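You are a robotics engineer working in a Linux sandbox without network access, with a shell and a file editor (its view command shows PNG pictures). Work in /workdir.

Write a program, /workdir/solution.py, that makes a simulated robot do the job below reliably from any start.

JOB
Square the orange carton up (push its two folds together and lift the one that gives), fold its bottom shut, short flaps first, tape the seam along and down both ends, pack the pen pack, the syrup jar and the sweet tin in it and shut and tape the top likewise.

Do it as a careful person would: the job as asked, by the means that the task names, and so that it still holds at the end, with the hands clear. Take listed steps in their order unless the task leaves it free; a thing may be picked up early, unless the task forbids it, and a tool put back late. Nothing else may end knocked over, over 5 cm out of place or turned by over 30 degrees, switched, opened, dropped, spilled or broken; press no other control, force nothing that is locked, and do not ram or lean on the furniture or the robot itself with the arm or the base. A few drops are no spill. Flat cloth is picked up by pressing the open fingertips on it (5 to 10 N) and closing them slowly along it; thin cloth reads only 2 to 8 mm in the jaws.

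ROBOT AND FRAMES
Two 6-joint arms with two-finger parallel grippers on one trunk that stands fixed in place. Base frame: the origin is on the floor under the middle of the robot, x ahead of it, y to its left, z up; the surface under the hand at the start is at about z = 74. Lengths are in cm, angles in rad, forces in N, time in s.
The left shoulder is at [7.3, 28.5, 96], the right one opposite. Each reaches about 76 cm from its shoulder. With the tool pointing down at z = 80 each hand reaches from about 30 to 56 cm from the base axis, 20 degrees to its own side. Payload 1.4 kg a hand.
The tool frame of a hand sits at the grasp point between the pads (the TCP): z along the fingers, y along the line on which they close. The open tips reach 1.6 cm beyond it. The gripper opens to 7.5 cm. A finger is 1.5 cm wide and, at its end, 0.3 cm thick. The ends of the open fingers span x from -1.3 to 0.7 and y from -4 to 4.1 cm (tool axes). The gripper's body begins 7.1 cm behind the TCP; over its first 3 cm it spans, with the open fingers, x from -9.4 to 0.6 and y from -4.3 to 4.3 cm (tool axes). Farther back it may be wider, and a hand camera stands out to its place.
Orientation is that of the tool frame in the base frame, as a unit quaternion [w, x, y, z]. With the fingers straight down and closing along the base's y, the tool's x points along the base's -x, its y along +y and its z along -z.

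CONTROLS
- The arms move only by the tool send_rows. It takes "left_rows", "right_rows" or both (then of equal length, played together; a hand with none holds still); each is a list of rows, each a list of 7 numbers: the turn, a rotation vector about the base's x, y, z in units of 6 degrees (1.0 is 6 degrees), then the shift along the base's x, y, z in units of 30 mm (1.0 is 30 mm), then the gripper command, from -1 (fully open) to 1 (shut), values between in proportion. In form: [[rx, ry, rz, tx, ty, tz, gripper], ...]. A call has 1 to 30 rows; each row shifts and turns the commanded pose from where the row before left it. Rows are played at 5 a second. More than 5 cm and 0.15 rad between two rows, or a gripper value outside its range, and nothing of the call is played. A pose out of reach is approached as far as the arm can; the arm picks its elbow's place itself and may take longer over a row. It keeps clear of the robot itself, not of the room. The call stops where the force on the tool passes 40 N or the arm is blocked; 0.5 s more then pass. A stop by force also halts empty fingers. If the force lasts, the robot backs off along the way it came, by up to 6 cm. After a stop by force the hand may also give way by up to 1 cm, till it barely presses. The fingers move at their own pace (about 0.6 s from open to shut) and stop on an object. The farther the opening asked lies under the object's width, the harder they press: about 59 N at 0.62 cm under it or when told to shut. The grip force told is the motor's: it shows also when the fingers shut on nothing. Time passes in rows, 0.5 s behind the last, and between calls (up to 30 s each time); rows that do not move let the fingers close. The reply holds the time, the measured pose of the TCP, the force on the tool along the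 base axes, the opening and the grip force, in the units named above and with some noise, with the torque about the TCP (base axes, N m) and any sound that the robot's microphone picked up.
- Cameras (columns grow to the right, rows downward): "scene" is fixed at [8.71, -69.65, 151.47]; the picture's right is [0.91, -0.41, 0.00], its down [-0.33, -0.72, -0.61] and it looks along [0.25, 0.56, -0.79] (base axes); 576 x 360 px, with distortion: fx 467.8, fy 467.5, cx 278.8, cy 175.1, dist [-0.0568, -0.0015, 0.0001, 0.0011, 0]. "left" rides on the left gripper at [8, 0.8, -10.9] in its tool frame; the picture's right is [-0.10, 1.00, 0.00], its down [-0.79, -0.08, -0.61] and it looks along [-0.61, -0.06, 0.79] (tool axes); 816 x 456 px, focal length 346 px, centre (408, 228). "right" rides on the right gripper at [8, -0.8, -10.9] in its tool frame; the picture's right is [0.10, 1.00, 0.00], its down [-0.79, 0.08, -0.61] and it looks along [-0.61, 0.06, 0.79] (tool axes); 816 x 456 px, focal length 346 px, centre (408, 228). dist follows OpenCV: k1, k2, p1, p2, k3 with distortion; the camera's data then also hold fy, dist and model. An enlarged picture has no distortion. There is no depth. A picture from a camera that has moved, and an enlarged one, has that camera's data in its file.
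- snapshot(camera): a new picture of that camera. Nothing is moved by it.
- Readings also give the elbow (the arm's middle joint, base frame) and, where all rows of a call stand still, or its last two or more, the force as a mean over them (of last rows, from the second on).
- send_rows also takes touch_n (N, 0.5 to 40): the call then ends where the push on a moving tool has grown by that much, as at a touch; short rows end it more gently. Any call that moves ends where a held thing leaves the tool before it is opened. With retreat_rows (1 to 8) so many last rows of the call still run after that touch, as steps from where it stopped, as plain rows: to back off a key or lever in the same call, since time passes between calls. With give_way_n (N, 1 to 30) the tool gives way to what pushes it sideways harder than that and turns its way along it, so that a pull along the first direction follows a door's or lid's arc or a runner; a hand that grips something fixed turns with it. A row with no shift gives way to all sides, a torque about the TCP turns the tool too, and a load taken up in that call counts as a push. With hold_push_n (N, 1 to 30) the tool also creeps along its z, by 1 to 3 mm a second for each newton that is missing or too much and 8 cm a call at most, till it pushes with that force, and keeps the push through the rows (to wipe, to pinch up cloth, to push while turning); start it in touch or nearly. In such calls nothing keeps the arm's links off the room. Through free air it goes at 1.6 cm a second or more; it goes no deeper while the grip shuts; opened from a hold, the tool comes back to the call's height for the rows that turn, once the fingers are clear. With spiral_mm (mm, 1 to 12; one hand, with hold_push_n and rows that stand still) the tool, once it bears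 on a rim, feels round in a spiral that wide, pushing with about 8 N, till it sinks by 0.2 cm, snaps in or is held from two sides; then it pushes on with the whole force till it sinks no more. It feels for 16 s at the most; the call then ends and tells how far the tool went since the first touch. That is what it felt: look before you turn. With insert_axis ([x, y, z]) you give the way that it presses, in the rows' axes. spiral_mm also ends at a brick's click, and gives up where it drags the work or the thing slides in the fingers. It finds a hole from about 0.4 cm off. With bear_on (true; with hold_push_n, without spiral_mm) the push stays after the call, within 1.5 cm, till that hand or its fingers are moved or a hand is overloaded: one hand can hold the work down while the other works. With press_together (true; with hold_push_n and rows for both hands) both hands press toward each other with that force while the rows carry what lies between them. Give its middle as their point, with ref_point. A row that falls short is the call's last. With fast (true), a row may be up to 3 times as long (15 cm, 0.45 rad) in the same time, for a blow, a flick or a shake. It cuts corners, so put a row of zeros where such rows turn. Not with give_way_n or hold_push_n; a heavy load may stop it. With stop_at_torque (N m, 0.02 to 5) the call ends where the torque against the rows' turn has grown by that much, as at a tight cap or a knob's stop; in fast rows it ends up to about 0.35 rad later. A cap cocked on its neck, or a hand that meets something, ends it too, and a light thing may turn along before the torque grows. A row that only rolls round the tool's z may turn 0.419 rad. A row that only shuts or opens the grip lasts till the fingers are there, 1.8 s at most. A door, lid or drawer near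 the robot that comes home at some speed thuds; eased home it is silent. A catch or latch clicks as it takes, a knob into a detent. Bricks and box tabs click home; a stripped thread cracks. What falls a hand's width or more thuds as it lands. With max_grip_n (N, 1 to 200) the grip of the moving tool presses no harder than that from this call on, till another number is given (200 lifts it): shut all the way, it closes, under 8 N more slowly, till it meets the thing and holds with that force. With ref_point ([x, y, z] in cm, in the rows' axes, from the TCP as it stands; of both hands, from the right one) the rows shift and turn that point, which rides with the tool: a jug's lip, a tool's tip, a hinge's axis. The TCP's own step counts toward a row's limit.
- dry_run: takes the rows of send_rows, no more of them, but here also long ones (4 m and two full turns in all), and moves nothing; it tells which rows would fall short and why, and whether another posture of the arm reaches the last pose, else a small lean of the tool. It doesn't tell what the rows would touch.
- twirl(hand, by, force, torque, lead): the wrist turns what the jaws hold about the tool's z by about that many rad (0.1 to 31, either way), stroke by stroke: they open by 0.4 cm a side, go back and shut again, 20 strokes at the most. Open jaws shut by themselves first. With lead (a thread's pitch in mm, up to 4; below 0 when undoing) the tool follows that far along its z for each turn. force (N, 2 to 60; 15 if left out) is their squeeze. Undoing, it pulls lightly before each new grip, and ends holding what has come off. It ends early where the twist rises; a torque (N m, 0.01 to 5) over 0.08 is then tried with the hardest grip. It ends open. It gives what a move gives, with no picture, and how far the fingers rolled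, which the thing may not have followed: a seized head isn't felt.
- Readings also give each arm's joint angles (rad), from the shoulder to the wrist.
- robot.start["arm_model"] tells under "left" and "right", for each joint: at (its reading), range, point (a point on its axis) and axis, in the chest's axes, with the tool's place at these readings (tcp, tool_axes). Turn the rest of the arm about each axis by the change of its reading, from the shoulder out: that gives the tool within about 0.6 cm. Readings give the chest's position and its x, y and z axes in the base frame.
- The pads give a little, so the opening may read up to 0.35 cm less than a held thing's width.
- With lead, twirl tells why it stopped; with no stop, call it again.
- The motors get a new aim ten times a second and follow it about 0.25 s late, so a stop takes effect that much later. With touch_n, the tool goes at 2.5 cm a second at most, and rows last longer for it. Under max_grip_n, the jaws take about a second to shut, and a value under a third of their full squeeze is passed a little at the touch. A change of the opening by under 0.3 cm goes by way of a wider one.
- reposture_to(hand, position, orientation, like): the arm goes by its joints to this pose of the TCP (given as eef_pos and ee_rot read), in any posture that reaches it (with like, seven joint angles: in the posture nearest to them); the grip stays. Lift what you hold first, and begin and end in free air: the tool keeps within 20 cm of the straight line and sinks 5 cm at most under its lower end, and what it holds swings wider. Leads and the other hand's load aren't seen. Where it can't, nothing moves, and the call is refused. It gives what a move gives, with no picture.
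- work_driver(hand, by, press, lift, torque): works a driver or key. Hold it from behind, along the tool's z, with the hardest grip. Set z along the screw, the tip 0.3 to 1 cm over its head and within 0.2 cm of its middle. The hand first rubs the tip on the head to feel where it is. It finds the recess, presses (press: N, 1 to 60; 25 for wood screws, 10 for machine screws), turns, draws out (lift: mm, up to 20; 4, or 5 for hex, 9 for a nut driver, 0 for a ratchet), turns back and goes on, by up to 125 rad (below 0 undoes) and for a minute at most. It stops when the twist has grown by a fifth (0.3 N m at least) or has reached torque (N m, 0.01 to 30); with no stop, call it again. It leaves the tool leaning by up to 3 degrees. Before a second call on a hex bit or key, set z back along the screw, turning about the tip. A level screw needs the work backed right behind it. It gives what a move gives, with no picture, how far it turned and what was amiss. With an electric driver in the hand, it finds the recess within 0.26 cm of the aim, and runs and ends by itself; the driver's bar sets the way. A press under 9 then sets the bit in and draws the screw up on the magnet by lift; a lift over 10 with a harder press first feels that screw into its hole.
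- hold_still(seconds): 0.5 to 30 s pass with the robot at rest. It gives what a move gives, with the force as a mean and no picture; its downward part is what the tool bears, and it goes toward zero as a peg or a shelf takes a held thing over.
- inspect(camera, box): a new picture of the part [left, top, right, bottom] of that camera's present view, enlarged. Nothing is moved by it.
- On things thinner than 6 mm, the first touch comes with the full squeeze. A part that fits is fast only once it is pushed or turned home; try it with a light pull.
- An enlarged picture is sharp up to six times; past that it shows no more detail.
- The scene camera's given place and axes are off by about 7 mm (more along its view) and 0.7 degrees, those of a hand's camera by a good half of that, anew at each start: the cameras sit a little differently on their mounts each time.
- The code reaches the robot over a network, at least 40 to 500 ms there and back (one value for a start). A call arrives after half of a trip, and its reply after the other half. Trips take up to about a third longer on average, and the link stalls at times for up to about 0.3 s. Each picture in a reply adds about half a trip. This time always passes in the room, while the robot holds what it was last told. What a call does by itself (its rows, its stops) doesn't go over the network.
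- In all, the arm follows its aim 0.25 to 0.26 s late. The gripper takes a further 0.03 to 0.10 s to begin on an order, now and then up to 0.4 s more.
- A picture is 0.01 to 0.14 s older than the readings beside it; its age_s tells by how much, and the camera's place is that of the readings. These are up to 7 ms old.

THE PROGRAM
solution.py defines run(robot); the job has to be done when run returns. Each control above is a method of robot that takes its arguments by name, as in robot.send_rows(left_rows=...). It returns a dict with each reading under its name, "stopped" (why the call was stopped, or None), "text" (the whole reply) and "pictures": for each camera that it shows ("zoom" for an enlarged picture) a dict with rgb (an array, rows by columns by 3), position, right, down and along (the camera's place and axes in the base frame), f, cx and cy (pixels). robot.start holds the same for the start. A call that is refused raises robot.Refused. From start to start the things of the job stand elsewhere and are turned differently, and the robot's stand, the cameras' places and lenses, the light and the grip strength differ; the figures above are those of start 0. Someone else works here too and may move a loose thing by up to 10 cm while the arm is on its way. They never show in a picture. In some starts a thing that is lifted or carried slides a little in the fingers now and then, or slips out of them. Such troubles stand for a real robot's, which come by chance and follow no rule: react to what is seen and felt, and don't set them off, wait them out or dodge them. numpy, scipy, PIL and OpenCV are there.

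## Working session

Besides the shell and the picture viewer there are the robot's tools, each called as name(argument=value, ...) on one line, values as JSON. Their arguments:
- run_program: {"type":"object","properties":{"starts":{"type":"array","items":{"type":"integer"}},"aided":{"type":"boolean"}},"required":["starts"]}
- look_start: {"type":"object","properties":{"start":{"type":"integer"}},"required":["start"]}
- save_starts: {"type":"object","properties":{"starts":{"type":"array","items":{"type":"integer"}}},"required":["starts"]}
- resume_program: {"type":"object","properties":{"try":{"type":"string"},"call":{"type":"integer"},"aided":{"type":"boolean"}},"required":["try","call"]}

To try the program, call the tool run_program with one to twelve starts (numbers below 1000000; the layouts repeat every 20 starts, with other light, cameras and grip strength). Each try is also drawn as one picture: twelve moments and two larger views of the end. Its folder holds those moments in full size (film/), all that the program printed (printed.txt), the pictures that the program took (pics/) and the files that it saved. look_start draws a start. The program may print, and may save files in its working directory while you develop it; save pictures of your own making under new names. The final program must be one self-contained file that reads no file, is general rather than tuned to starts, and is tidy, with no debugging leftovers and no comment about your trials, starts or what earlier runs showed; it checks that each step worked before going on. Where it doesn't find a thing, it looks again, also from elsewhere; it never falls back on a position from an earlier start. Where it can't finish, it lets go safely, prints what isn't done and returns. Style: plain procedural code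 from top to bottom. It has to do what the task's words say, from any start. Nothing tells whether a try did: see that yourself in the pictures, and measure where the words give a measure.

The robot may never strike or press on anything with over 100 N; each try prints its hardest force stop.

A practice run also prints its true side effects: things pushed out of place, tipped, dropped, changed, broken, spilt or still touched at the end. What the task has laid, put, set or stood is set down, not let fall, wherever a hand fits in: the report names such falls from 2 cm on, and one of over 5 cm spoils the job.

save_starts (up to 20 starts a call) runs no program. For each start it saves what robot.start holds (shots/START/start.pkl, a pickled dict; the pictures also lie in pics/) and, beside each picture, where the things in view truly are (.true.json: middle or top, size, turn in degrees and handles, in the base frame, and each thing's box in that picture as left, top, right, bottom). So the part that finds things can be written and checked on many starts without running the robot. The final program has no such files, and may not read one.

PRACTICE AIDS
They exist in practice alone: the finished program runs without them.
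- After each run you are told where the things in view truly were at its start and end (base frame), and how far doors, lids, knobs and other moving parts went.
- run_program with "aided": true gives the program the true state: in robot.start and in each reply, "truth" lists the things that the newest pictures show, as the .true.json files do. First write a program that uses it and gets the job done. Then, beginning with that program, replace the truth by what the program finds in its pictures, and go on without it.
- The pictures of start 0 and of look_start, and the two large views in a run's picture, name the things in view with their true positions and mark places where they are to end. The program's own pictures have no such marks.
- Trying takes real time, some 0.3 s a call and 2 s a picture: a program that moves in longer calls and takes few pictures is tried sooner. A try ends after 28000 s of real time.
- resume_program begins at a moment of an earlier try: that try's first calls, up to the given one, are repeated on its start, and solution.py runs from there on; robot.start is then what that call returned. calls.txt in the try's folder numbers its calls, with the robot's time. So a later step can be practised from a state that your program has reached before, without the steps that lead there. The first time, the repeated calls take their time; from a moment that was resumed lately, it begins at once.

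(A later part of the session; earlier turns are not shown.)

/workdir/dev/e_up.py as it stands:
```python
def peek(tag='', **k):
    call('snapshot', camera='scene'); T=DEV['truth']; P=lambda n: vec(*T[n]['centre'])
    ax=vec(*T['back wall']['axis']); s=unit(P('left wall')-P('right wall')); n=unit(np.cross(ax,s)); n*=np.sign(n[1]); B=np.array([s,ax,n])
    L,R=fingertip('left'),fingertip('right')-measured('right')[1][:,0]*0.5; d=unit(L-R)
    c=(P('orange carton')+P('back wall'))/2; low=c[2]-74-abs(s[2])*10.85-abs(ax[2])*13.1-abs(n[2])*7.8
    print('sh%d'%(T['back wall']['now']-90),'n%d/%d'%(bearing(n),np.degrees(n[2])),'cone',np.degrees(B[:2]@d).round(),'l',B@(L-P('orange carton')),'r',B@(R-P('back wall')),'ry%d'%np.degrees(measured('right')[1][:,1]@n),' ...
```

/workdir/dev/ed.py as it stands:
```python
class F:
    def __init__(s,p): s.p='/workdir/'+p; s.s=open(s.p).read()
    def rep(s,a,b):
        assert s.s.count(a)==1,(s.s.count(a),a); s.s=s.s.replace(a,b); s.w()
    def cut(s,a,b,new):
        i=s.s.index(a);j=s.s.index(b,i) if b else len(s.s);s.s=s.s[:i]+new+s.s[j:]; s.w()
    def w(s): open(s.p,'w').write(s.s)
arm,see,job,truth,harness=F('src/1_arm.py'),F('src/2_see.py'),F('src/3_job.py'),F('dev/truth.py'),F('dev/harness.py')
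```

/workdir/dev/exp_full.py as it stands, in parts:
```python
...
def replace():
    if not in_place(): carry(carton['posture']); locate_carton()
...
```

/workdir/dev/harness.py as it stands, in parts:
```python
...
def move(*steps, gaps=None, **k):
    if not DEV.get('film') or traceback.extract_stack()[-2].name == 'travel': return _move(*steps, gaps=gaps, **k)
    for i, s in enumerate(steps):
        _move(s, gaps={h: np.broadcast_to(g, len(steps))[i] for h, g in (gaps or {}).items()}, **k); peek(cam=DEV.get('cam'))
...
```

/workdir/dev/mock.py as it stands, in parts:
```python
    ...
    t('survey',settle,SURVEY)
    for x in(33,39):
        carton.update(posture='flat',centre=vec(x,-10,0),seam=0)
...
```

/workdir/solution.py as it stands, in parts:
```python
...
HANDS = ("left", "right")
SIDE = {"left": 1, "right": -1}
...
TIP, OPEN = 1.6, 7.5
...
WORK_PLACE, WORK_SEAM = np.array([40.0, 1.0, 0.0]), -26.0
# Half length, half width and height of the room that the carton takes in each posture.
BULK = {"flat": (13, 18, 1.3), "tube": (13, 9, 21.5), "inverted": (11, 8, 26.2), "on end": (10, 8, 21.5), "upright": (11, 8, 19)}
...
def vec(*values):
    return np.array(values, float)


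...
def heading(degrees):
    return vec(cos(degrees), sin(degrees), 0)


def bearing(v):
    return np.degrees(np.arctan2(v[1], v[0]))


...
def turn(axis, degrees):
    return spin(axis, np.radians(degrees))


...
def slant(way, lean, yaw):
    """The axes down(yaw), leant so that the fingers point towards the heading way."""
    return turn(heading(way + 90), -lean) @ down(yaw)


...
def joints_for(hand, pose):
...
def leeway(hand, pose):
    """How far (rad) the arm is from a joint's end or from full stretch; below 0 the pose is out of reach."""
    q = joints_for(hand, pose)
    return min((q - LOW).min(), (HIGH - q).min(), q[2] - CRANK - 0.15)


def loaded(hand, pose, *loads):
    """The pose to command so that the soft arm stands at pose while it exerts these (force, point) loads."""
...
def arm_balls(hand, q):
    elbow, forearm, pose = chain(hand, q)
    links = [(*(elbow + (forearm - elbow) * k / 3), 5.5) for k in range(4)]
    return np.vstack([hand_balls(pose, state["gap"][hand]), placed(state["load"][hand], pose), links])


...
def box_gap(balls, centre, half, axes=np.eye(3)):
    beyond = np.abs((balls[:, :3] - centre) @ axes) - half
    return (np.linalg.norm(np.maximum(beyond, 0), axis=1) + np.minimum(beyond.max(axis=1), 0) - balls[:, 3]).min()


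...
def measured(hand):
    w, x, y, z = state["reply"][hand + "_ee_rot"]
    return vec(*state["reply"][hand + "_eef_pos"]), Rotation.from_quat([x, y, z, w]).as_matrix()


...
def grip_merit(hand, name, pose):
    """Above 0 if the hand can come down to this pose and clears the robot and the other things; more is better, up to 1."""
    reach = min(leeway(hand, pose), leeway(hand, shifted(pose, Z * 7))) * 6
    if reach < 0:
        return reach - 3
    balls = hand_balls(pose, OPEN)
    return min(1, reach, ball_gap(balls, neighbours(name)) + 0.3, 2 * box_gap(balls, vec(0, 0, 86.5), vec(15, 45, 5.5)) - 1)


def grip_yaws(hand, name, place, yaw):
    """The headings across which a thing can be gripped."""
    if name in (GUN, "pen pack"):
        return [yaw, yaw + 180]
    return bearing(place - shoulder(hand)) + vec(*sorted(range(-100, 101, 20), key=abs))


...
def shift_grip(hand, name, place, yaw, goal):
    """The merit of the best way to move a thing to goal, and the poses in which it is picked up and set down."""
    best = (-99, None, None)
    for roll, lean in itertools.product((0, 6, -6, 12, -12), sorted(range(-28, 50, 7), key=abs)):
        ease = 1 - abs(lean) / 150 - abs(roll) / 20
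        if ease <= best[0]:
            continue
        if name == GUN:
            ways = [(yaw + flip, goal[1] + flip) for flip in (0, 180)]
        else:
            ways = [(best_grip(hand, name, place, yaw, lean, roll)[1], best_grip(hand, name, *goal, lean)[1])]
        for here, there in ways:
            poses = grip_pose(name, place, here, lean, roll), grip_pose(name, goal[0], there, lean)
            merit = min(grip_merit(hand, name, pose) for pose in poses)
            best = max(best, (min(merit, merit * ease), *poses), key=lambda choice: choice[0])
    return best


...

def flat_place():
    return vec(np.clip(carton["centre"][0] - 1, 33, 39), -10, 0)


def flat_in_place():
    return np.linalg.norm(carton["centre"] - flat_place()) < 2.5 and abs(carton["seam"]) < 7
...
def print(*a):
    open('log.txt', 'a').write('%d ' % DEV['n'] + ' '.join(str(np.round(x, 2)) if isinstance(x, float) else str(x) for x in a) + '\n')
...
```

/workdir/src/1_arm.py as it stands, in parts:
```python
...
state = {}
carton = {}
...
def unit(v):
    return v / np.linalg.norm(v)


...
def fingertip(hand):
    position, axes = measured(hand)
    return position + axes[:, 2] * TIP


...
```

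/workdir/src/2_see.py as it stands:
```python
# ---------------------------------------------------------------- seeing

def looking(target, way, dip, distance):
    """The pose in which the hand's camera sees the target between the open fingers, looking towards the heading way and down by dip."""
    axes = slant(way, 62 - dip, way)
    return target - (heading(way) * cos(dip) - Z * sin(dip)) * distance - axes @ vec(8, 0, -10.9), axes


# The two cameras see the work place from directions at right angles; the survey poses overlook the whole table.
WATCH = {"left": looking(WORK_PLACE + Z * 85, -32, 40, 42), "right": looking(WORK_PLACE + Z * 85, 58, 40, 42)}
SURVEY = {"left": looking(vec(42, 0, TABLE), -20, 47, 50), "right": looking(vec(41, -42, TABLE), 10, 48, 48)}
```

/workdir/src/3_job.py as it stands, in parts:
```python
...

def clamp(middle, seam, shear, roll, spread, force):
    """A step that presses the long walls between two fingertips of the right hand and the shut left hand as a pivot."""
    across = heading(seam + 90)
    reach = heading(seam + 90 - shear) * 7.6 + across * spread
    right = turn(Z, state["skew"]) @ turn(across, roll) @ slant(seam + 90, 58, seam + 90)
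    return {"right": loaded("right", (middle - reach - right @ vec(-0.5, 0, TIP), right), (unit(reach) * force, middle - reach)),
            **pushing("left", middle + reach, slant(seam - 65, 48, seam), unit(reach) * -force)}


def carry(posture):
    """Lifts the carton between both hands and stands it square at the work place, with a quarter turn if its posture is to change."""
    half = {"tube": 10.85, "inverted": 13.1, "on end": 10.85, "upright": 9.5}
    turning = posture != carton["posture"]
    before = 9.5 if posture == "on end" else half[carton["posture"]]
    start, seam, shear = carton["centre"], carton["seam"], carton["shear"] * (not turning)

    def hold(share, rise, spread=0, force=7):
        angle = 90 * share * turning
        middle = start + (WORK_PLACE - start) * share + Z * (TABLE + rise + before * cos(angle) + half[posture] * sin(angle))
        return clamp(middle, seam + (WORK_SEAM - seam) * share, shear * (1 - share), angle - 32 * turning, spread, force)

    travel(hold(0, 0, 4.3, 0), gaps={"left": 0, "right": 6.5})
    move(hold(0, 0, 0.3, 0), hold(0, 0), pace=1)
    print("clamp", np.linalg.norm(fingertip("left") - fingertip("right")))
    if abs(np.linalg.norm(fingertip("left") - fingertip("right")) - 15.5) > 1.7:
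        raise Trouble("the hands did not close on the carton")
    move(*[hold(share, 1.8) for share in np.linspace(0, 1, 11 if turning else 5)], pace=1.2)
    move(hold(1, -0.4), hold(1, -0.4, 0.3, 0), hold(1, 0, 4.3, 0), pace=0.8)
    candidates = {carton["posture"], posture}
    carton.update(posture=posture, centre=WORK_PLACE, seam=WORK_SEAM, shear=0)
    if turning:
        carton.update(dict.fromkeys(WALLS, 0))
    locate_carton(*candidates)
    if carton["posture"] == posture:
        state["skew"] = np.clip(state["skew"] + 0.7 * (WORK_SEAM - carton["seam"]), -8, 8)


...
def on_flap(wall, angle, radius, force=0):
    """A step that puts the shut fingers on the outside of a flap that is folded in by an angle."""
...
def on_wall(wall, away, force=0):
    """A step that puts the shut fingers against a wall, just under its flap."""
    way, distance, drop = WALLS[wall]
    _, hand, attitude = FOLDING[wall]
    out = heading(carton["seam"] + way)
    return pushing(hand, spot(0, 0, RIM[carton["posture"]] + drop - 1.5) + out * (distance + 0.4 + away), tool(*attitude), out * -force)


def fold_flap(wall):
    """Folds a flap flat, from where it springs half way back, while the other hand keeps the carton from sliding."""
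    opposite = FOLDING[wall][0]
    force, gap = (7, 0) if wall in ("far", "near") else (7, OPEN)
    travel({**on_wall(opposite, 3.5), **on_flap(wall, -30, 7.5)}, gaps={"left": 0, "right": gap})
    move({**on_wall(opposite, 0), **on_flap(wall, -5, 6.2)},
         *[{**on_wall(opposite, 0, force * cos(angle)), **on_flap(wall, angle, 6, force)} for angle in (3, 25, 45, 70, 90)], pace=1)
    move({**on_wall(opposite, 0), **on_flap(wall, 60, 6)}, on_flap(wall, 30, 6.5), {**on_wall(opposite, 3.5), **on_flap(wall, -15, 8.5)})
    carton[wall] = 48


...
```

```bash
cd /workdir && ./lg | tr '|' '\n'
```

```text
#### runs/059_start19
63 sh4 n91/-4 cone [5. 1.] l [0.1 0.1 0.3] r [-0.1 -0.1 -0.3] ry2 low-0.6
65 sh0 n91/-1 cone [2. 1.] l [0.1 0.1 0.1] r [-0.1 0. 0. ] ry1 low-0.2
65 clamp 15.74
67 sh-1 n92/-1 cone [1. 0.] l [0.2 0.1 0.2] r [0. -0.1 -0. ] ry1 low0.9
69 sh-4 n89/2 cone [-3. 1.] l [0.4 0.1 0.1] r [-0. -0. 0.] ry0 low0.6
71 sh-5 n86/2 cone [-3. 0.] l [0.6 0.1 0.2] r [-0.1 0. 0. ] ry0 low0.8
73 sh-5 n82/2 cone [-2. -0.] l [0.8 0.1 0.2] r [0. 0.1 -0. ] ry0 low0.6
75 sh-6 n79/2 cone [-2. 0.] l [1. 0.2 0.2] r [-0.1 0.2 -0.1] ry-1 low0.6
77 sh-7 n75/2 cone [-3. 0.] l [1.2 0.4 0.2] r [-0.1 0.3 -0.1] ry-1 low0.5
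79 sh-10 n75/0 cone [-1. 0.] l [1.5 0.5 0.2] r [-0. 0.4 -0.1] ry0 low0.1
81 sh-26 n77/0 cone [1. -2.] l [4.5 -0. -0.5] r [-0.2 0.3 -0.2] ry3 low-0.6
83 sh-31 n77/0 cone [1. -1.] l [4.5 0.1 -0.8] r [-0.3 0.4 -0.3] ry4 low-1.4
85 sh-37 n78/0 cone [4. -0.] l [5.2 0.4 -1.4] r [-0.3 0.5 -0.4] ry6 low-1.9
87 sh-42 n71/-6 cone [-0. 9.] l [9.5 2.6 0.1] r [-0.4 0.7 -0.6] ry-2 low-0.1
89 sh-45 n67/0 cone [-2. 3.] l [9.7 1.2 0.1] r [-0.4 0.5 -0.7] ry0 low-0.0
91 sh-26 n74/0 cone [11. 1.] l [9.5 -0.1 0.3] r [-0.2 -0.3 -1.1] ry4 low-0.0
93 sh-6 n82/0 cone [19. 1.] l [9.5 0.1 2.8] r [0.2 -0.2 -4.1] ry9 low-0.0
96 inv [35.2 2.2] se-8 sh-6 ri1

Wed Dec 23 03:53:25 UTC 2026
```

```bash
cd /workdir && cat > /tmp/a.py <<'E'
import sys;sys.path.insert(0,'/workdir')
from solution import *
import builtins;print=builtins.print
np.set_printoptions(precision=2)
def two(h,mid,seam,roll,lean,flip=0):
    s=SIDE[h];ac=heading(seam+90);A=turn(ac,roll)@slant(seam-90*s,lean,seam-90*s+flip)
    p=mid+ac*7.8*s
    return loaded(h,(p-A@vec(-0.5,0,TIP),A),(-ac*s*5,p)),(p-A@vec(-0.5,0,TIP),A)
rolls=range(-90,91,15)
print(list(rolls))
for h in HANDS:
 for c,seam in (((33,-5),0),((38,-5),0),((40,1),0),((40,1),-13),((40,1),-26),((37,1),-26)):
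  for lean in (58,70):
    print(h[0],c,seam,lean,np.array([min(leeway(h,p) for p in two(h,vec(*c,87),seam,r,lean)) for r in rolls]))
print(joints_for('left',two('left',vec(40,1,87),-26,0,58)[1]),joints_for('left',two('left',vec(40,1,87),-26,45,58)[1]))
E
python3 /tmp/a.py
```

```text
[-90, -75, -60, -45, -30, -15, 0, 15, 30, 45, 60, 75, 90]
l (33, -5) 0 58 [-0.81 -0.41  0.08  0.23  0.37  0.54  0.63  0.51  0.4   0.3   0.22 -0.26 -0.82]
l (33, -5) 0 70 [-0.75 -0.46 -0.08  0.22  0.32  0.44  0.46  0.37  0.28  0.2   0.11  0.03 -0.64]
l (38, -5) 0 58 [-0.58 -0.2   0.22  0.4   0.55  0.7   0.59  0.49  0.39  0.31 -0.06 -0.65 -1.41]
l (38, -5) 0 70 [-0.51 -0.23  0.1   0.41  0.52  0.49  0.42  0.34  0.26  0.18  0.11  0.04 -0.9 ]
l (40, 1) 0 58 [-0.64 -0.21  0.27  0.39  0.57  0.57  0.5   0.44  0.39  0.02 -0.41 -0.95 -1.57]
l (40, 1) 0 70 [-0.52 -0.17  0.23  0.43  0.39  0.34  0.3   0.26  0.22  0.19 -0.14 -0.56 -0.97]
l (40, 1) -13 58 [-0.42  0.1   0.44  0.45  0.45  0.46  0.46  0.23 -0.17 -0.91 -1.7  -2.12 -2.38]
l (40, 1) -13 70 [-0.29  0.17  0.19  0.21  0.23  0.25  0.27  0.16 -0.17 -0.54 -1.19 -1.67 -1.95]
l (40, 1) -26 58 [-0.21  0.17  0.01 -0.04 -0.03  0.02  0.07 -0.33 -1.41 -2.03 -2.42 -2.67 -2.84]
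l (40, 1) -26 70 [-0.51 -1.01 -0.81 -0.64 -0.49 -0.35 -0.21 -0.54 -1.34 -1.86 -2.21 -2.44 -2.6 ]
l (37, 1) -26 58 [-0.33  0.18  0.04 -0.01  0.    0.05  0.1  -0.13 -0.59 -1.54 -2.04 -2.36 -2.57]
l (37, 1) -26 70 [-0.18 -0.91 -0.75 -0.6  -0.46 -0.32 -0.19 -0.3  -0.62 -1.28 -1.76 -2.07 -2.26]
r (33, -5) 0 58 [-1.24 -0.75 -0.04  0.1   0.3   0.51  0.48  0.44  0.41  0.13 -0.17 -0.45 -0.71]
r (33, -5) 0 70 [-1.   -0.53  0.05  0.16  0.3   0.28  0.27  0.26  0.25  0.2  -0.07 -0.33 -0.56]
r (38, -5) 0 58 [-0.83 -0.32  0.15  0.29  0.49  0.51  0.47  0.44  0.29 -0.05 -0.38 -0.73 -1.08]
r (38, -5) 0 70 [-0.66 -0.2   0.25  0.31  0.29  0.28  0.27  0.26  0.25  0.05 -0.26 -0.54 -0.8 ]
r (40, 1) 0 58 [-0.6  -0.19  0.28  0.41  0.58  0.61  0.53  0.45  0.39  0.1  -0.36 -1.04 -1.65]
r (40, 1) 0 70 [-0.49 -0.17  0.19  0.44  0.44  0.39  0.33  0.28  0.22  0.18  0.01 -0.48 -1.  ]
r (40, 1) -13 58 [-0.71 -0.33  0.1   0.27  0.4   0.56  0.7   0.56  0.43  0.31  0.2  -0.05 -0.84]
r (40, 1) -13 70 [-0.69 -0.41 -0.07  0.24  0.34  0.45  0.54  0.44  0.34  0.24  0.15  0.06 -0.01]
r (40, 1) -26 58 [-0.67 -0.29  0.09  0.24  0.32  0.42  0.53  0.64  0.59  0.43  0.27  0.13 -0.03]
r (40, 1) -26 70 [-0.76 -0.51 -0.2   0.07  0.21  0.28  0.36  0.44  0.51  0.45  0.34  0.27 -0.17]
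r (37, 1) -26 58 [-0.77 -0.38  0.05  0.16  0.23  0.32  0.42  0.52  0.61  0.44  0.28  0.14 -0.13]
r (37, 1) -26 70 [-0.9  -0.65 -0.32 -0.    0.11  0.18  0.25  0.32  0.39  0.44  0.36  0.16 -0.28]
[-0.23  0.88  1.16  1.44  2.54  1.98] [-0.26  1.49 -0.75  2.36  2.44  1.78]
```

```bash
cd /workdir && (cat dev/e_up.py; echo "
def experiment():
    m=carton['centre']+Z*87.1; h=lambda sp,f: clamp(m,carton['seam'],carton['shear'],0,sp,f)
    travel(h(4.3,0),gaps={'left':0,'right':6.5}); DEV['film']=1
    move(h(1,0),h(0.3,0),*[h(0,f) for f in range(8)],pace=1)") | ./mk 058_start4 4
```

```text
resume at call 56
```

resume_program(try="058_start4", call=56, aided=true)

```text
start 4: the program ran to its end; ended at 143 s after 21 calls; force stops 0; side effects: kit carton is still touched; kit carton back is still touched; picture: runs/060_start4/film.png
truly, at the start (base frame, cm): orange carton middle [39.0, -9.3, 74.2], turned -95.0 degrees; pen pack middle [37.7, 11.9, 75.1], turned -137.0 degrees; orange carton inside top [34.1, -8.8, 81.8], turned -95.0 degrees; syrup jar middle [63.6, 18.1, 75.9], turned -62.0 degrees; sweet tin middle [55.0, 23.4, 75.4], turned 67.0 degrees; orange carton left bottom flap middle [30.3, -5.5, 74.8], turned to 0.0 degrees (shut 90.0, open 0.0); orange carton front bottom flap middle [29.7, -8.5, 74.2], turned to 0.0 degrees (shut 90.0, open 0.0); orange carton left wall middle [39.3, -6.2, 74.8], turned to 2.0 degrees (shut 90.0, open 0.0); orange carton back bottom flap middle [28.4, -23.4, 75.1], turned to 0.0 degrees (shut 90.0, open 0.0); orange carton right bottom flap middle [28.6, -26.4, 74.4], turned to -0.0 degrees (shut 90.0, open 0.0); orange carton back wall middle [37.8, -24.2, 75.1], turned to 178.0 degrees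 (shut 90.0, open 0.0); orange carton left top flap middle [48.2, -7.0, 74.8], turned to 0.0 degrees (shut 90.0, open 0.0); orange carton right wall middle [37.5, -27.2, 74.4], turned to 2.0 degrees (shut 90.0, open 0.0); orange carton front top flap middle [48.4, -10.0, 74.2], turned to 0.0 degrees (shut 90.0, open 0.0); orange carton back top flap middle [47.1, -25.0, 75.1], turned to 0.0 degrees (shut 90.0, open 0.0); orange carton right top flap middle [46.5, -27.9, 74.4], turned to -0.0 degrees (shut 90.0, open 0.0)
truly, at the end (base frame, cm): orange carton middle [49.5, 3.6, 87.2], turned 159.0 degrees; pen pack middle [38.6, 23.7, 75.1], turned 2.0 degrees; syrup jar middle [55.8, 16.1, 75.9], turned -67.0 degrees; sweet tin middle [55.0, 23.4, 75.4], turned 67.0 degrees; orange carton back wall middle [36.8, -4.8, 88.2], turned to 126.0 degrees (shut 90.0, open 0.0); orange carton back bottom flap middle [37.1, -4.2, 97.6], turned to -0.0 degrees (shut 90.0, open 0.0); orange carton back top flap middle [36.4, -5.4, 78.9], turned to -0.0 degrees (shut 90.0, open 0.0); orange carton right wall middle [33.3, 3.4, 87.8], turned to 54.0 degrees (shut 90.0, open 0.0); orange carton front bottom flap middle [49.9, 4.2, 96.6], turned to 0.1 degrees (shut 90.0, open 0.0); orange carton right bottom flap middle [33.6, 3.9, 96.8], turned to 0.1 degrees (shut 90.0, open 0.0); orange carton front top flap middle [49.2, 2.9, 77.9], turned to 0.5 degrees (shut 90.0, open 0.0); orange carton left wall middle [53.0, -4.6, 87.6], turned to 54.0 degrees (shut 90.0, open 0.0); orange carton left bottom flap middle [53.3, -4.0, 96.6], turned to 0.0 degrees (shut 90.0, open 0.0); orange carton left top flap middle [52.7, -5.2, 78.7], turned to 0.0 degrees (shut 90.0, open 0.0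); leaflet middle [70.4, -11.5, 87.3], turned -79.0 degrees
truly, parts that move: orange carton left bottom flap turns from 90 (shut) to 0 (open) degrees: 0 at the start, 0 to 0 on the way, 0 at the end; orange carton front bottom flap turns from 90 (shut) to 0 (open) degrees: 0 at the start, 0 to 0.1 on the way, 0.1 at the end; orange carton left wall turns from 90 (shut) to 0 (open) degrees: 2 at the start, 2 to 134.6 on the way, 54 at the end; orange carton back bottom flap turns from 90 (shut) to 0 (open) degrees: 0 at the start, 0 to 0 on the way, -0 at the end; orange carton right bottom flap turns from 90 (shut) to 0 (open) degrees: -0 at the start, -0 to 0.1 on the way, 0.1 at the end; orange carton back wall turns from 90 (shut) to 0 (open) degrees: 178 at the start, 45.4 to 178 on the way, 126 at the end; orange carton left top flap turns from 90 (shut) to 0 (open) degrees: 0 at the start, 0 to 0 on the way, 0 at the end; orange carton right wall turns from 90 (shut) to 0 (open) degrees: 2 at the start, 2 to 134.6 on the way, 54 at the end
```

```bash
cd /workdir && ./lg | tr '|' '\n'
```

```text
#### runs/060_start4
59 sh12 n70/0 cone [11. -1.] l [0. -0.1 0.9] r [-0. 0. -1.1] ry4 low-0.0
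61 sh12 n70/0 cone [12. -1.] l [-0. -0.2 0.2] r [-0.1 0.1 -0.4] ry4 low-0.0
63 sh12 n70/0 cone [12. -1.] l [0. -0.2 -0. ] r [-0. 0.1 -0. ] ry4 low-0.0
65 sh12 n69/0 cone [11. -2.] l [-0.5 -0.2 -0.1] r [-0.1 0.2 0. ] ry3 low-0.0
67 sh12 n66/0 cone [7. -2.] l [-1.4 -0.2 -0.2] r [0. 0.2 0.2] ry0 low0.1
69 sh13 n66/0 cone [7. -1.] l [-1.7 -0. -0.3] r [0. 0.3 0.2] ry0 low0.1
71 sh21 n66/-1 cone [5. -1.] l [-3.9 0. -0.2] r [0. 0.4 0.2] ry0 low-0.0
73 sh28 n66/-2 cone [4. -1.] l [-6.1 0.3 -0.3] r [-0. 0.4 0.2] ry0 low-0.0
75 sh33 n67/-3 cone [4. -2.] l [-7.3 0.1 -0.3] r [-0. 0.5 0.3] ry0 low0.0
77 sh36 n67/-4 cone [5. -2.] l [-7.5 0.2 -0.4] r [0.1 0.5 0.2] ry0 low-0.1

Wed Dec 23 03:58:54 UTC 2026
```

```bash
cd /workdir && (cat dev/e_up.py; echo "
def experiment():
    m=carton['centre']+Z*87.1; s=carton['seam']
    def h(sp,f):
        st=clamp(m,s,carton['shear'],0,sp,f); reach=heading(s+90-carton['shear'])*7.6+heading(s+90)*sp
        return {**st, **pushing('left',m+reach,turn(heading(77),-15)@slant(-103,58,-103),unit(reach)*-f)}
    travel(h(4.3,0),gaps={'left':0,'right':6.5}); DEV['film']=1
    move(h(1,0),h(0.3,0),*[h(0,f) for f in range(8)],pace=1)") | ./mk 058_start4 4
```

```text
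resume at call 56
```

resume_program(try="058_start4", call=56, aided=true)

```text
start 4: the program ran to its end; ended at 143 s after 21 calls; force stops 0; side effects: kit carton is still touched; kit carton back is still touched; picture: runs/061_start4/film.png
truly, at the start (base frame, cm): orange carton middle [39.0, -9.3, 74.2], turned -95.0 degrees; pen pack middle [37.7, 11.9, 75.1], turned -137.0 degrees; orange carton inside top [34.1, -8.8, 81.8], turned -95.0 degrees; syrup jar middle [63.6, 18.1, 75.9], turned -62.0 degrees; sweet tin middle [55.0, 23.4, 75.4], turned 67.0 degrees; orange carton left bottom flap middle [30.3, -5.5, 74.8], turned to 0.0 degrees (shut 90.0, open 0.0); orange carton front bottom flap middle [29.7, -8.5, 74.2], turned to 0.0 degrees (shut 90.0, open 0.0); orange carton left wall middle [39.3, -6.2, 74.8], turned to 2.0 degrees (shut 90.0, open 0.0); orange carton back bottom flap middle [28.4, -23.4, 75.1], turned to 0.0 degrees (shut 90.0, open 0.0); orange carton right bottom flap middle [28.6, -26.4, 74.4], turned to -0.0 degrees (shut 90.0, open 0.0); orange carton back wall middle [37.8, -24.2, 75.1], turned to 178.0 degrees (shut 90.0, open 0.0); orange carton left top flap middle [48.2, -7.0, 74.8], turned to 0.0 degrees (shut 90.0, open 0.0); orange carton right wall middle [37.5, -27.2, 74.4], turned to 2.0 degrees (shut 90.0, open 0.0); orange carton front top flap middle [48.4, -10.0, 74.2], turned to 0.0 degrees (shut 90.0, open 0.0); orange carton back top flap middle [47.1, -25.0, 75.1], turned to 0.0 degrees (shut 90.0, open 0.0); orange carton right top flap middle [46.5, -27.9, 74.4], turned to -0.0 degrees (shut 90.0, open 0.0)
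truly, at the end (base frame, cm): orange carton middle [44.0, 7.4, 87.2], turned 157.0 degrees; pen pack middle [38.6, 23.7, 75.1], turned 2.0 degrees; syrup jar middle [55.8, 16.1, 75.9], turned -67.0 degrees; sweet tin middle [55.0, 23.4, 75.4], turned 67.0 degrees; orange carton back wall middle [36.2, -5.8, 87.2], turned to 97.7 degrees (shut 90.0, open 0.0); orange carton back bottom flap middle [36.2, -5.8, 96.5], turned to -0.0 degrees (shut 90.0, open 0.0); orange carton front bottom flap middle [44.0, 7.4, 96.5], turned to 0.1 degrees (shut 90.0, open 0.0); orange carton front top flap middle [44.0, 7.4, 77.8], turned to 0.5 degrees (shut 90.0, open 0.0); orange carton back top flap middle [36.2, -5.8, 77.8], turned to -0.0 degrees (shut 90.0, open 0.0); orange carton right wall middle [30.3, 5.0, 87.2], turned to 82.3 degrees (shut 90.0, open 0.0); orange carton left wall middle [50.0, -3.4, 87.2], turned to 82.3 degrees (shut 90.0, open 0.0); orange carton right bottom flap middle [30.3, 5.0, 96.2], turned to 0.1 degrees (shut 90.0, open 0.0); orange carton left bottom flap middle [50.0, -3.4, 96.2], turned to 0.0 degrees (shut 90.0, open 0.0); orange carton right top flap middle [30.4, 5.0, 78.2], turned to 0.5 degrees (shut 90.0, open 0.0); orange carton left top flap middle [50.0, -3.4, 78.2], turned to 0.0 degrees (shut 90.0, open 0.0); leaflet middle [70.4, -11.5, 87.3], turned -79.0 degrees
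truly, parts that move: orange carton left bottom flap turns from 90 (shut) to 0 (open) degrees: 0 at the start, 0 to 0 on the way, 0 at the end; orange carton front bottom flap turns from 90 (shut) to 0 (open) degrees: 0 at the start, 0 to 0.1 on the way, 0.1 at the end; orange carton left wall turns from 90 (shut) to 0 (open) degrees: 2 at the start, 2 to 82.3 on the way, 82.3 at the end; orange carton back bottom flap turns from 90 (shut) to 0 (open) degrees: 0 at the start, 0 to 0 on the way, -0 at the end; orange carton right bottom flap turns from 90 (shut) to 0 (open) degrees: -0 at the start, -0 to 0.1 on the way, 0.1 at the end; orange carton back wall turns from 90 (shut) to 0 (open) degrees: 178 at the start, 97.7 to 178 on the way, 97.7 at the end; orange carton left top flap turns from 90 (shut) to 0 (open) degrees: 0 at the start, 0 to 0 on the way, 0 at the end; orange carton right wall turns from 90 (shut) to 0 (open) degrees: 2 at the start, 2 to 82.3 on the way, 82.3 at the end
```

```bash
cd /workdir && ./lg | tr '|' '\n'
```

```text
#### runs/061_start4
59 sh12 n70/0 cone [11. -0.] l [0.1 -0.1 1. ] r [-0. 0.1 -1.1] ry4 low-0.0
61 sh12 n70/0 cone [12. -1.] l [0. -0.1 0.2] r [-0.1 0.1 -0.4] ry4 low-0.0
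63 sh12 n70/0 cone [12. -1.] l [0.1 -0.1 -0. ] r [-0. 0.1 -0. ] ry4 low-0.0
65 sh12 n70/0 cone [12. -1.] l [0.1 -0.1 -0.1] r [-0.1 0.2 -0. ] ry3 low-0.0
67 sh8 n66/0 cone [8. -2.] l [0.1 -0.2 -0.1] r [-0. 0.2 0.2] ry0 low0.1
69 sh8 n66/0 cone [8. -1.] l [0. -0.2 -0.1] r [0. 0.2 0.2] ry0 low0.1
71 sh8 n66/0 cone [8. -1.] l [0. -0.2 -0.1] r [0.1 0.2 0.3] ry0 low0.1
73 sh7 n66/0 cone [8. -1.] l [0. -0.2 -0.1] r [0. 0.2 0.3] ry0 low0.1
75 sh7 n66/0 cone [8. -1.] l [0.1 -0.2 -0.2] r [0. 0.2 0.3] ry0 low0.1
77 sh7 n66/0 cone [8. -1.] l [0. -0.2 -0.2] r [0. 0.2 0.3] ry0 low0.1

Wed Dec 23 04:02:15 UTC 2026
```

```bash
cd /workdir
PYTHONPATH=dev python3 - <<'E'
from ed import *
job.cut('def clamp(','def carry(','''def clamp(middle, seam, shear, roll, spread, force):
    """A step that presses the long walls between the edges of the pads: the open right hand steers, the shut left hand turns along."""
    across, aim = heading(seam + 90), max(seam, -15)
    reach = heading(seam + 90 - shear) * 7.6 + across * spread
    axes = {"left": turn(heading(aim + 90), 0.8 * roll - 34) @ slant(aim - 90, 58, aim - 90),
            "right": turn(Z, state["skew"]) @ turn(across, roll) @ slant(seam + 90, 58, seam + 90)}
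    return {hand: loaded(hand, (middle + reach * side - axes[hand] @ vec(-0.5, 0, TIP), axes[hand]), (unit(reach) * -side * force, middle + reach * side))
            for hand, side in SIDE.items()}


''')
job.rep('spread=0, force=7','spread=0, force=6')
job.rep('hold(share, 1.8)','hold(share, 2.5)')
job.rep('''    if carton["posture"] == posture:
        state["skew"]''','''    if not turning:
        state["skew"]''')
job.rep('''    move(hold(1, -0.4)''','''    print("held", np.linalg.norm(fingertip("left") - fingertip("right")))
    move(hold(1, -0.4)''')
job.rep('on_flap(wall, angle, 6, force)}','on_flap(wall, angle, 6 - angle / 75, force)}')
job.rep('''    move({**on_wall(opposite, 0), **on_flap(wall, 60, 6)}, on_flap(wall, 30, 6.5), {**on_wall(opposite, 3.5), **on_flap(wall, -15, 8.5)})''',
'''    move({**on_wall(opposite, 0), **on_flap(wall, 45, 6)}, {**on_wall(opposite, 3.5), **on_flap(wall, 18, 10.5)})''')
E
echo "def experiment(): steps(0,4)" | ./mk; python3 dev/mock.py; for s in 0 13; do ./lg 058_start$s | cut -c1-1000; done; cat dev/fitbody.py
```

```text
leeway*10 table plate wristx leaflet carton(travel) other
survey       0.0s 18 l[ 2.4 26.5  9.3 19.8 41.3 25.8 15.2] r[ 1.7 25.5  8.5 19.9 33.5 27.5 15.2]
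square       0.2s 177 l[ 2.8 -2.   5.3 20.6 13.2  3.1 14.8] r[ 2.7 -2.2  7.8 27.9 12.3  2.7 14.8]
upend        0.3s 99 l[-0.1  5.4 -3.6 20.6 11.4  3.8 12.4] r[ 2.3  8.2  5.3 25.8 15.7  3.1 12.4]
square       0.2s 176 l[ 2.8 -2.  10.7 20.6  8.3  3.1 14.4] r[ 2.7 -2.2 13.8 27.9  6.8  2.7 14.4]
upend        0.2s 94 l[ 0.   7.8  1.1 20.6 11.4  3.1 12. ] r[ 2.6  8.2  6.5 27.9 15.5  3.1 12. ]
carry        0.2s 75 l[ 1.9  9.4  8.1 20.6 13.2  4.  11.2] r[ 2.7  9.9 10.1 27.9 19.4  3.5 11.2]
fold far     0.1s 49 l[ 2.8 16.6  4.9 19.9 28.8  0.5  9.6] r[ 2.7 14.2 15.6 27.9 15.1  0.5  9.6]
fold near    0.1s 52 l[ 2.8 14.8 11.1 20.  26.7  1.5 10.9] r[ 2.7 15.9 15.6 27.9 11.  -2.2 10.9]
fold left    0.1s 45 l[ 2.8 15.1 12.6 20.6 17.1  1.4  8.2] r[ 2.7 17.  11.7 27.9 21.9  3.5  8.2]
fold right   0.1s 68 l[ 1.5 15.9 10.1 20.6 15.7  2.   9.9] r[ 2.7 14.8 13.6 27.9 20.6  2.4  9.9]
crease far   0.1s 60 r[ 2.7 12.8 15.6 27.9 11.5  1.4 13.4]
crease near  0.1s 76 l[ 2.8 13.4 11.  20.6 23.6  1.5 13.1]
gun          0.1s 65 r[ 2.7 -3.6 14.7 27.9 -2.5 11.5 15.2]
tape         1.1s 378 l[ 2.8 10.8  5.7 20.6 13.2  1.8  4.4] r[ 2.7 -3.6  4.7  4.   2.2  3.5  4. ]
turn         0.3s 100 l[ 0.4  6.4  5.1 20.6 10.6  4.1 10.4] r[ 1.3  6.8  0.8 22.2 14.4  3.6 10.4]
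turn         0.2s 98 l[ 0.8  6.2  4.1 20.6  9.8  4.1 10.5] r[ 1.4  5.5  2.1 22.2 13.6  3.6 10.5]
1
pen pack     0.1s 98 l[ 1.6 -2.1  7.2 20.6  8.3 -0.2  9.2]
0.834849548192869
syrup jar    0.1s 91 l[ 1.  -0.6  6.  20.6  9.5  0.4  9.1]
1
sweet tin    0.1s 96 l[ 2.8 -1.8 12.6 20.6  1.2  1.6  9.2]
carry        0.2s 75 l[ 1.9  5.8  5.4 20.6 11.4  4.  11. ] r[ 2.7  6.3  5.2 27.9 17.3  4.1 11. ]
fold far     0.1s 51 l[ 2.8  8.7  3.2 19.9 24.5  0.8  9.1] r[ 2.7  7.1 15.6 27.9 10.8  1.3  9.1]
fold near    0.1s 52 l[ 2.8  7.8  7.1 20.  23.3  1.8 10.7] r[ 2.7  8.4 15.6 27.9  6.7 -2.6 10.7]
fold left    0.1s 44 l[ 2.8  8.  12.6 20.6 13.3  1.4  7.7] r[ 2.7  9.8 11.4 27.9 17.6  3.5  7.7]
fold right   0.1s 70 l[ 2.7  9.2  9.8 20.6 11.8  2.1 10.1] r[ 2.7  7.8 12.  27.9 16.8  3.4 10.1]
crease far   0.1s 62 r[ 2.7  5.7 15.6 27.9  7.5  1.4 13.5]
crease near  0.1s 73 l[ 2.8  6.3 10.6 20.6 19.7  1.5 14.1]
gun          0.1s 65 r[ 2.7 -3.6 14.7 27.9 -2.5 14.6 15.2]
tape         0.8s 378 l[ 2.8  3.9  2.7 20.6 10.   1.8  3.9] r[ 2.7 -3.6 -0.4  4.   2.   3.7  3.8]
#### runs/058_start0
0 == 0 0s 03:35:56|3 pen pack [38.4 0.1] -3.0|3 syrup jar [19.3 6.8] 0|3 sweet tin [32.1 18.5] 0|3 tape gun [29.6 -61.3] 5.0
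3 == 1 2s 03:36:00|10 grip pen pack 4.48|18 ! [take] {left hand out of reach, approached as far as the arm can: "row 1 (row 1: the arm would meet the robots body; short by 0.8 cm and 0.0 rad)"}|18 Trying again to move the goods aside: row 1 (row 1: the arm would meet the robots body; short by 0.8 cm and 0.0 rad).|25 pen pack [46.6 20.1] 2.0|25 syrup jar [19.3 6.8] 0|25 sweet tin [32.1 18.5] 0|26 ! [travel] {left hand out of reach, approached as far as the arm can: "row 9 (row 9: the arm would meet the robots body; short by 0.6 cm and 0.017 rad)"}|26 Trying again to move the goods aside: row 9 (row 9: the arm would meet the robots body; short by 0.6 cm and 0.017 rad).|33 pen pack [46.6 20.1] 2.0|33 syrup jar [19.3 6.8] 0|33 sweet tin [32.1 18.5] 0|34 ! [travel] {left hand out of reach, approached as far as the arm can: "row 9 (row 9: the arm would meet the robots body; short by 0.6 cm and 0.017 rad)"}|34 Trying again to move the goods aside: row 9 (row 9: the arm would meet the robots b
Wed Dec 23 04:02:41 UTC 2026
#### runs/058_start13
0 == 0 0s 03:35:32|3 pen pack [38.6 19.8] 7.0|3 syrup jar [20.5 9.9] 0|3 sweet tin [32.1 3.2] 0|3 tape gun [38.2 -60.2] 7.0
3 == 1 1s 03:35:36|7 ! [take] {left hand out of reach, approached as far as the arm can: "row 1 (row 1: the arm would meet the robots body; short by 0.8 cm and 0.0 rad)"}|7 Trying again to move the goods aside: row 1 (row 1: the arm would meet the robots body; short by 0.8 cm and 0.0 rad).|14 pen pack [38.6 19.8] 7.0|14 syrup jar [20.5 9.9] 0|14 sweet tin [32.1 3.2] 0|17 ! [take] {left hand out of reach, approached as far as the arm can: "row 2 (row 2: the arm would meet the robots body; short by 0.9 cm and 0.0 rad)"}|17 Trying again to move the goods aside: row 2 (row 2: the arm would meet the robots body; short by 0.9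 cm and 0.0 rad).|24 pen pack [38.6 19.8] 7.0|24 syrup jar [20.5 9.9] 0|24 sweet tin [32.1 3.2] 0|28 ! [take] {left hand out of reach, approached as far as the arm can: "row 1 (row 1: the arm would meet the robots body; short by 0.5 cm and 0.0 rad)"}|28 Trying again to move the goods aside: row 1 (row 1: the arm would meet the robots body; short by 0.5 cm and 0.0 rad).|3
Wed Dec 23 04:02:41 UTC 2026
from geo import *
import pickle,re,collections
D=pickle.load(open('/workdir/runs/043_start18/dry.pkl','rb'))
print(collections.Counter(re.sub(r';.*','',t) for *_,t in D))
rows=[]
for a,R,d,t in D:
    m=re.search(r"short: row 2 \(row 2: the arm would meet the robot's body; short by ([\d.]+)",t)
    if m:
        p=a+d*(27-float(m[1]));G=guard('right',p,R)
        plate=np.hypot(np.maximum(G[:,0]-15,0),np.maximum(G[:,2]-92,0));k=(plate-G[:,3]).argmin()
        rows.append((plate[k]-G[k,3],k,*G[k,:3],*G[7,:3],*G[10,:3]))
for r in sorted(rows)[::3]: print(np.array(r).round(1))
```

```bash
cd /workdir && PYTHONPATH=dev python3 - <<'E'
from ed import *
job.rep('0.8 * roll - 34','roll / 2 - 24')
job.rep('''def flat_place():
    return vec(np.clip(carton["centre"][0] - 1, 33, 39), -10, 0)


''','')
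job.s=job.s.replace('flat_place()','FLAT_PLACE');job.w()
arm.rep('''# Half length, half width''','''FLAT_PLACE = np.array([38.0, -10.0, 0.0])
# Half length, half width''')
E
sed -i 's/for x in(33,39)/for x in(35,40)/' dev/mock.py; echo "def experiment(): steps(0,4)" | ./mk; python3 dev/mock.py | grep -E "upend|turn|carry"; cat > /tmp/a.py <<'E'
import sys;sys.path.insert(0,'/workdir')
from solution import *
import builtins;print=builtins.print
state.update(load={h:np.zeros((0,4)) for h in HANDS},gap=dict.fromkeys(HANDS,OPEN))
for s in (0,13):
  d=pickle.load(open(f'/workdir/runs/058_start{s}/log.pkl','rb'));k=0
  for r in d['log']:
    if any('out of reach' in k for k in r) and k<3:
        k+=1;state['reply']=r;p=measured('left');q=joints_for('left',p);B=arm_balls('left',q)
        print(r['n'],p[0],p[1][:,2],p[1][:,0],q.round(2));print('   ',np.array([box_gap(b[None],vec(0,0,86.5),vec(15,45,5.5)) for b in B]),B[-1],B[3])
E
python3 /tmp/a.py; cat dev/geo.py | head -30
```

```text
upend        0.3s 93 l[ 1.   8.2  3.3 20.6 12.5  3.1 12.1] r[ 2.6  8.2  6.5 27.8 15.7  3.1 12.1]
upend        0.2s 93 l[ 1.   8.2  7.3 20.6 12.5  3.1 11.8] r[ 2.6  8.2  6.5 27.9 14.9  3.1 11.8]
carry        0.2s 73 l[ 2.   9.4  8.9 20.6 13.3  4.  11.2] r[ 2.7  9.9 10.1 27.9 19.4  3.5 11.2]
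turn         0.3s 98 l[ 1.   6.2  6.2 20.6 11.2  4.  10.5] r[ 1.3  6.8  0.8 22.2 14.4  3.6 10.5]
turn         0.2s 98 l[ 1.   6.1  6.5 20.6 10.5  4.  10.5] r[ 1.4  5.5  2.1 22.2 13.6  3.6 10.5]
carry        0.2s 73 l[ 2.   5.8  9.  20.6 11.2  4.  11.1] r[ 2.7  6.3  5.2 27.9 17.3  4.1 11.1]
18 [20.2  6.5 81.7] [-0.4  0.3 -0.9] [-0.7  0.6  0.5] [-0.9  0.8  1.6  1.2  1.7 -0.2]
    [ 2.5  5.9  8.1  9.5  1.8  2.3  2.9  5.  10.   6.8  7.7  8.8  8.8 13.8 17.4 14.1 12.5 13. ] [ 31.1  -3.6 101.    5.5] [29.2 -1.1 94.8  5. ]
26 [20.1  6.3 82.3] [-0.3  0.3 -0.9] [-0.7  0.6  0.4] [-0.9  0.8  1.6  1.2  1.7 -0.2]
    [ 2.7  5.8  7.9  9.4  1.7  2.2  2.8  4.8  9.9  6.7  7.6  8.6  8.6 13.7 17.8 14.6 12.9 13.1] [ 30.7  -3.6 101.9   5.5] [28.9 -1.1 95.6  5. ]
34 [20.2  6.4 82.4] [-0.3  0.3 -0.9] [-0.7  0.6  0.4] [-0.9  0.8  1.6  1.2  1.7 -0.2]
    [ 2.8  5.9  8.   9.5  1.8  2.3  2.9  4.8 10.   6.8  7.6  8.6  8.6 13.8 17.8 14.6 12.9 13.2] [ 30.8  -3.5 101.9   5.5] [29.  -1.  95.6  5. ]
7 [20.8  9.7 78.8] [-0.2  0.3 -0.9] [-0.6  0.8  0.4] [-0.9  0.7  1.8  1.   1.6 -0. ]
    [ 1.4  4.9  6.5  6.8  3.4  2.1  1.9  3.7  7.8  8.8  8.8  9.3  8.6 12.6 18.9 14.2 10.8  9.8] [28.2 -0.6 99.7  5.5] [26.7  1.4 93.1  5. ]
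17 [20.8  9.6 80.7] [-0.2  0.3 -0.9] [-0.6  0.8  0.4] [-0.9  0.7  1.8  1.   1.6 -0. ]
    [ 1.8  4.9  6.4  7.   2.1  1.8  1.9  3.6  7.7  8.3  8.7  9.2  8.5 12.6 19.6 15.1 11.9 10.8] [ 28.1  -0.7 101.6   5.5] [26.7  1.3 95.1  5. ]
28 [20.8  9.6 78.6] [-0.2  0.3 -0.9] [-0.6  0.8  0.4] [-0.9  0.7  1.8  1.   1.6 -0. ]
    [ 1.5  4.9  6.5  6.8  3.6  2.1  1.9  3.7  7.8  8.8  8.8  9.3  8.6 12.7 18.8 14.  10.6  9.7] [28.2 -0.7 99.4  5.5] [26.8  1.3 92.9  5. ]
import sys
sys.path.insert(0,'/workdir/dev')
from kin import *
np.set_printoptions(precision=2,suppress=True,linewidth=200)
def heading(deg): return vec(np.cos(np.radians(deg)), np.sin(np.radians(deg)), 0)
def down(yaw): return turn(Z, yaw) @ aim(-Z, Y)
def slant(way,lean,yaw):
    "fingers lean so that the tips point toward heading 'way'; yaw as for down()"
    return turn(heading(way+90),-lean)@down(yaw)
def at(p,R): return (p-R[:,2]*1.6,R)
def seg(a,b,n): return [vec(*a)+(vec(*b)-vec(*a))*k/(n-1) for k in range(n)]
def hand_points(h,gap=0):
    s=1 if h=='left' else -1;P=[]
    for y in(-4.3,0,4.3): P+=[(*p,0) for p in seg((-9.4,y,-7.1),(.6,y,-7.1),5)]
    for sy in(-1,1):
        P+=[(*p,0) for p in seg((.6,sy*(gap/2+.5),-2.5),(.6,sy*min(gap/2+2,4.3),-7),3)]
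        P+=[(*p,0) for p in seg((-2.5,sy*(gap/2+.5),-2.5),(-6,sy*min(gap/2+2,4.3),-7),3)]
    P+=[(8,.8*s,-10.9,1.8),(5,0,-12,.6),(2,0,-13,.6),(-4.4,0,-12,3.2),(-4.4,0,-16.6,4.2)]
    return np.array(P,float)
def links(h,p,R):
    q=ik(h,p,R);R0=rot_z(q[0]);el=BASE[h]+R0@(2*X+rot_y(q[1])@Z*UPPER);w4=el+R0@rot_y(q[1]+q[2]-BEND)@Z*FORE
    return el,w4
def body(h,p,R,gap=0):
    H=hand_points(h,gap);el,w4=links(h,p,R)
    return np.vstack([np.c_[p+H[:,:3]@R.T,H[:,3]]]+[[*(w4*(1-a)+el*a),4] for a in(0,.2,.4,.6,.8,1)])
def panel_gap(B,panels):
    m=99
    for o,a,b in panels:
        d=B[:,:3]-o;u=np.clip(d@a/(a@a),0,1);v=np.clip(d@b/(b@b),0,1)
        m=min(m,(np.linalg.norm(d-u[:,None]*a-v[:,None]*b,axis=1)-B[:,3]).min())
```

```bash
cd /workdir && PYTHONPATH=dev python3 - <<'E'
from ed import *
job.rep('2 * box_gap(balls, vec(0, 0, 86.5), vec(15, 45, 5.5)) - 1)','2 * box_gap(balls, vec(0, 0, 82), vec(15, 45, 10)) - 4.6)')
job.rep('range(-28, 50, 7)','range(-49, 50, 7)')
job.rep('range(-100, 101, 20)','range(-100, 101, 10)')
E
echo "def experiment(): steps(0,4)" | ./mk; cat > /tmp/a.py <<'E'
import sys;sys.path.insert(0,'/workdir')
from solution import *
import builtins;print=builtins.print
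state.update(load={h:np.zeros((0,4)) for h in HANDS},gap=dict.fromkeys(HANDS,OPEN))
for x in (18.5,19.3,20.5,22,24):
  for y in (-5,6.8,15,25):
    t=time.time();m,a,b=shift_grip('left','syrup jar',vec(x,y,0),0,(vec(30,20,0),0))
    print(x,y,round(m,2),a[1][:,2],round(bearing(-a[1][:,0])),round(np.degrees(np.arccos(-a[1][2,2]))),'%.2f %.2f'%(leeway('left',a),leeway('left',b)),'%.1fs'%(time.time()-t))
E
python3 /tmp/a.py
```

```text
18.5 -5 0.42 [-0.7 -0.1 -0.7] -6 42 0.33 0.35 0.3s
18.5 6.8 0.7 [-0.7  0.  -0.7] -2 42 0.43 0.35 0.1s
18.5 15 0.72 [-0.7  0.  -0.7] 0 42 0.52 0.35 0.1s
18.5 25 0.69 [-0.7  0.  -0.7] -2 42 0.56 0.35 0.1s
19.3 -5 0.72 [-0.7 -0.1 -0.7] 11 42 0.41 0.35 0.1s
19.3 6.8 0.72 [-0.7  0.  -0.7] 0 42 0.42 0.35 0.1s
19.3 15 0.72 [-0.7  0.1 -0.7] -8 42 0.45 0.35 0.1s
19.3 25 0.72 [-0.7  0.1 -0.7] -11 42 0.52 0.35 0.1s
20.5 -5 0.77 [-0.6 -0.  -0.8] 3 35 0.34 0.40 0.1s
20.5 6.8 0.77 [-0.5  0.2 -0.8] -18 35 0.36 0.40 0.1s
20.5 15 0.77 [-0.5  0.3 -0.8] -26 35 0.47 0.40 0.1s
20.5 25 0.77 [-0.5  0.2 -0.8] -19 35 0.60 0.40 0.1s
22 -5 0.81 [-0.5 -0.  -0.9] 5 28 0.44 0.43 0.1s
22 6.8 0.86 [-0.2  0.3 -0.9] -55 21 0.51 0.58 0.0s
22 15 0.86 [-0.2  0.3 -0.9] -53 21 0.69 0.58 0.0s
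22 25 0.86 [-0.2  0.3 -0.9] -57 21 0.73 0.58 0.0s
24 -5 1 [ 0.  0. -1.] -63 0 0.71 0.86 0.0s
24 6.8 1 [ 0.  0. -1.] -62 0 0.97 0.86 0.0s
24 15 1 [ 0.  0. -1.] -70 0 0.72 0.86 0.0s
24 25 1 [ 0.  0. -1.] -66 0 0.49 0.86 0.0s
```

```bash
cd /workdir && sed -i 's/range(-49, 50, 7)/range(-42, 50, 7)/' src/3_job.py && python3 - <<'E'
import pickle,cv2,numpy as np
ims=[]
for s in (6,0,19):
  d=pickle.load(open(f'runs/058_start{s}/log.pkl','rb'))
  for l in d['looks'][:2]:
        ims.append(cv2.resize(cv2.imdecode(l['pic']['rgb'],1)[::-1,::-1,::-1],None,fx=.8,fy=.8))
  print(s,l['truth'].get('tape gun'))
cv2.imwrite('v/a.png',np.vstack([np.hstack(ims[i:i+2]) for i in range(0,len(ims)-1,2)]))
E
```

```text
6 None
0 {'name': 'red tape gun', 'centre': [34.9, -58.8, 76.9], 'size': [30.7, 12.5, 5.8], 'yaw': 5.0, 'tilt': 0, 'foot_top_z': [74.0, 79.8], 'handles': [[25.7, -61.3, 76.9]]}
19 {'name': 'red tape gun', 'centre': [40.1, -66.9, 76.9], 'size': [30.7, 12.5, 5.8], 'yaw': 15.0, 'tilt': 0, 'foot_top_z': [74.0, 79.8], 'handles': [[31.5, -71.0, 76.9]]}
```

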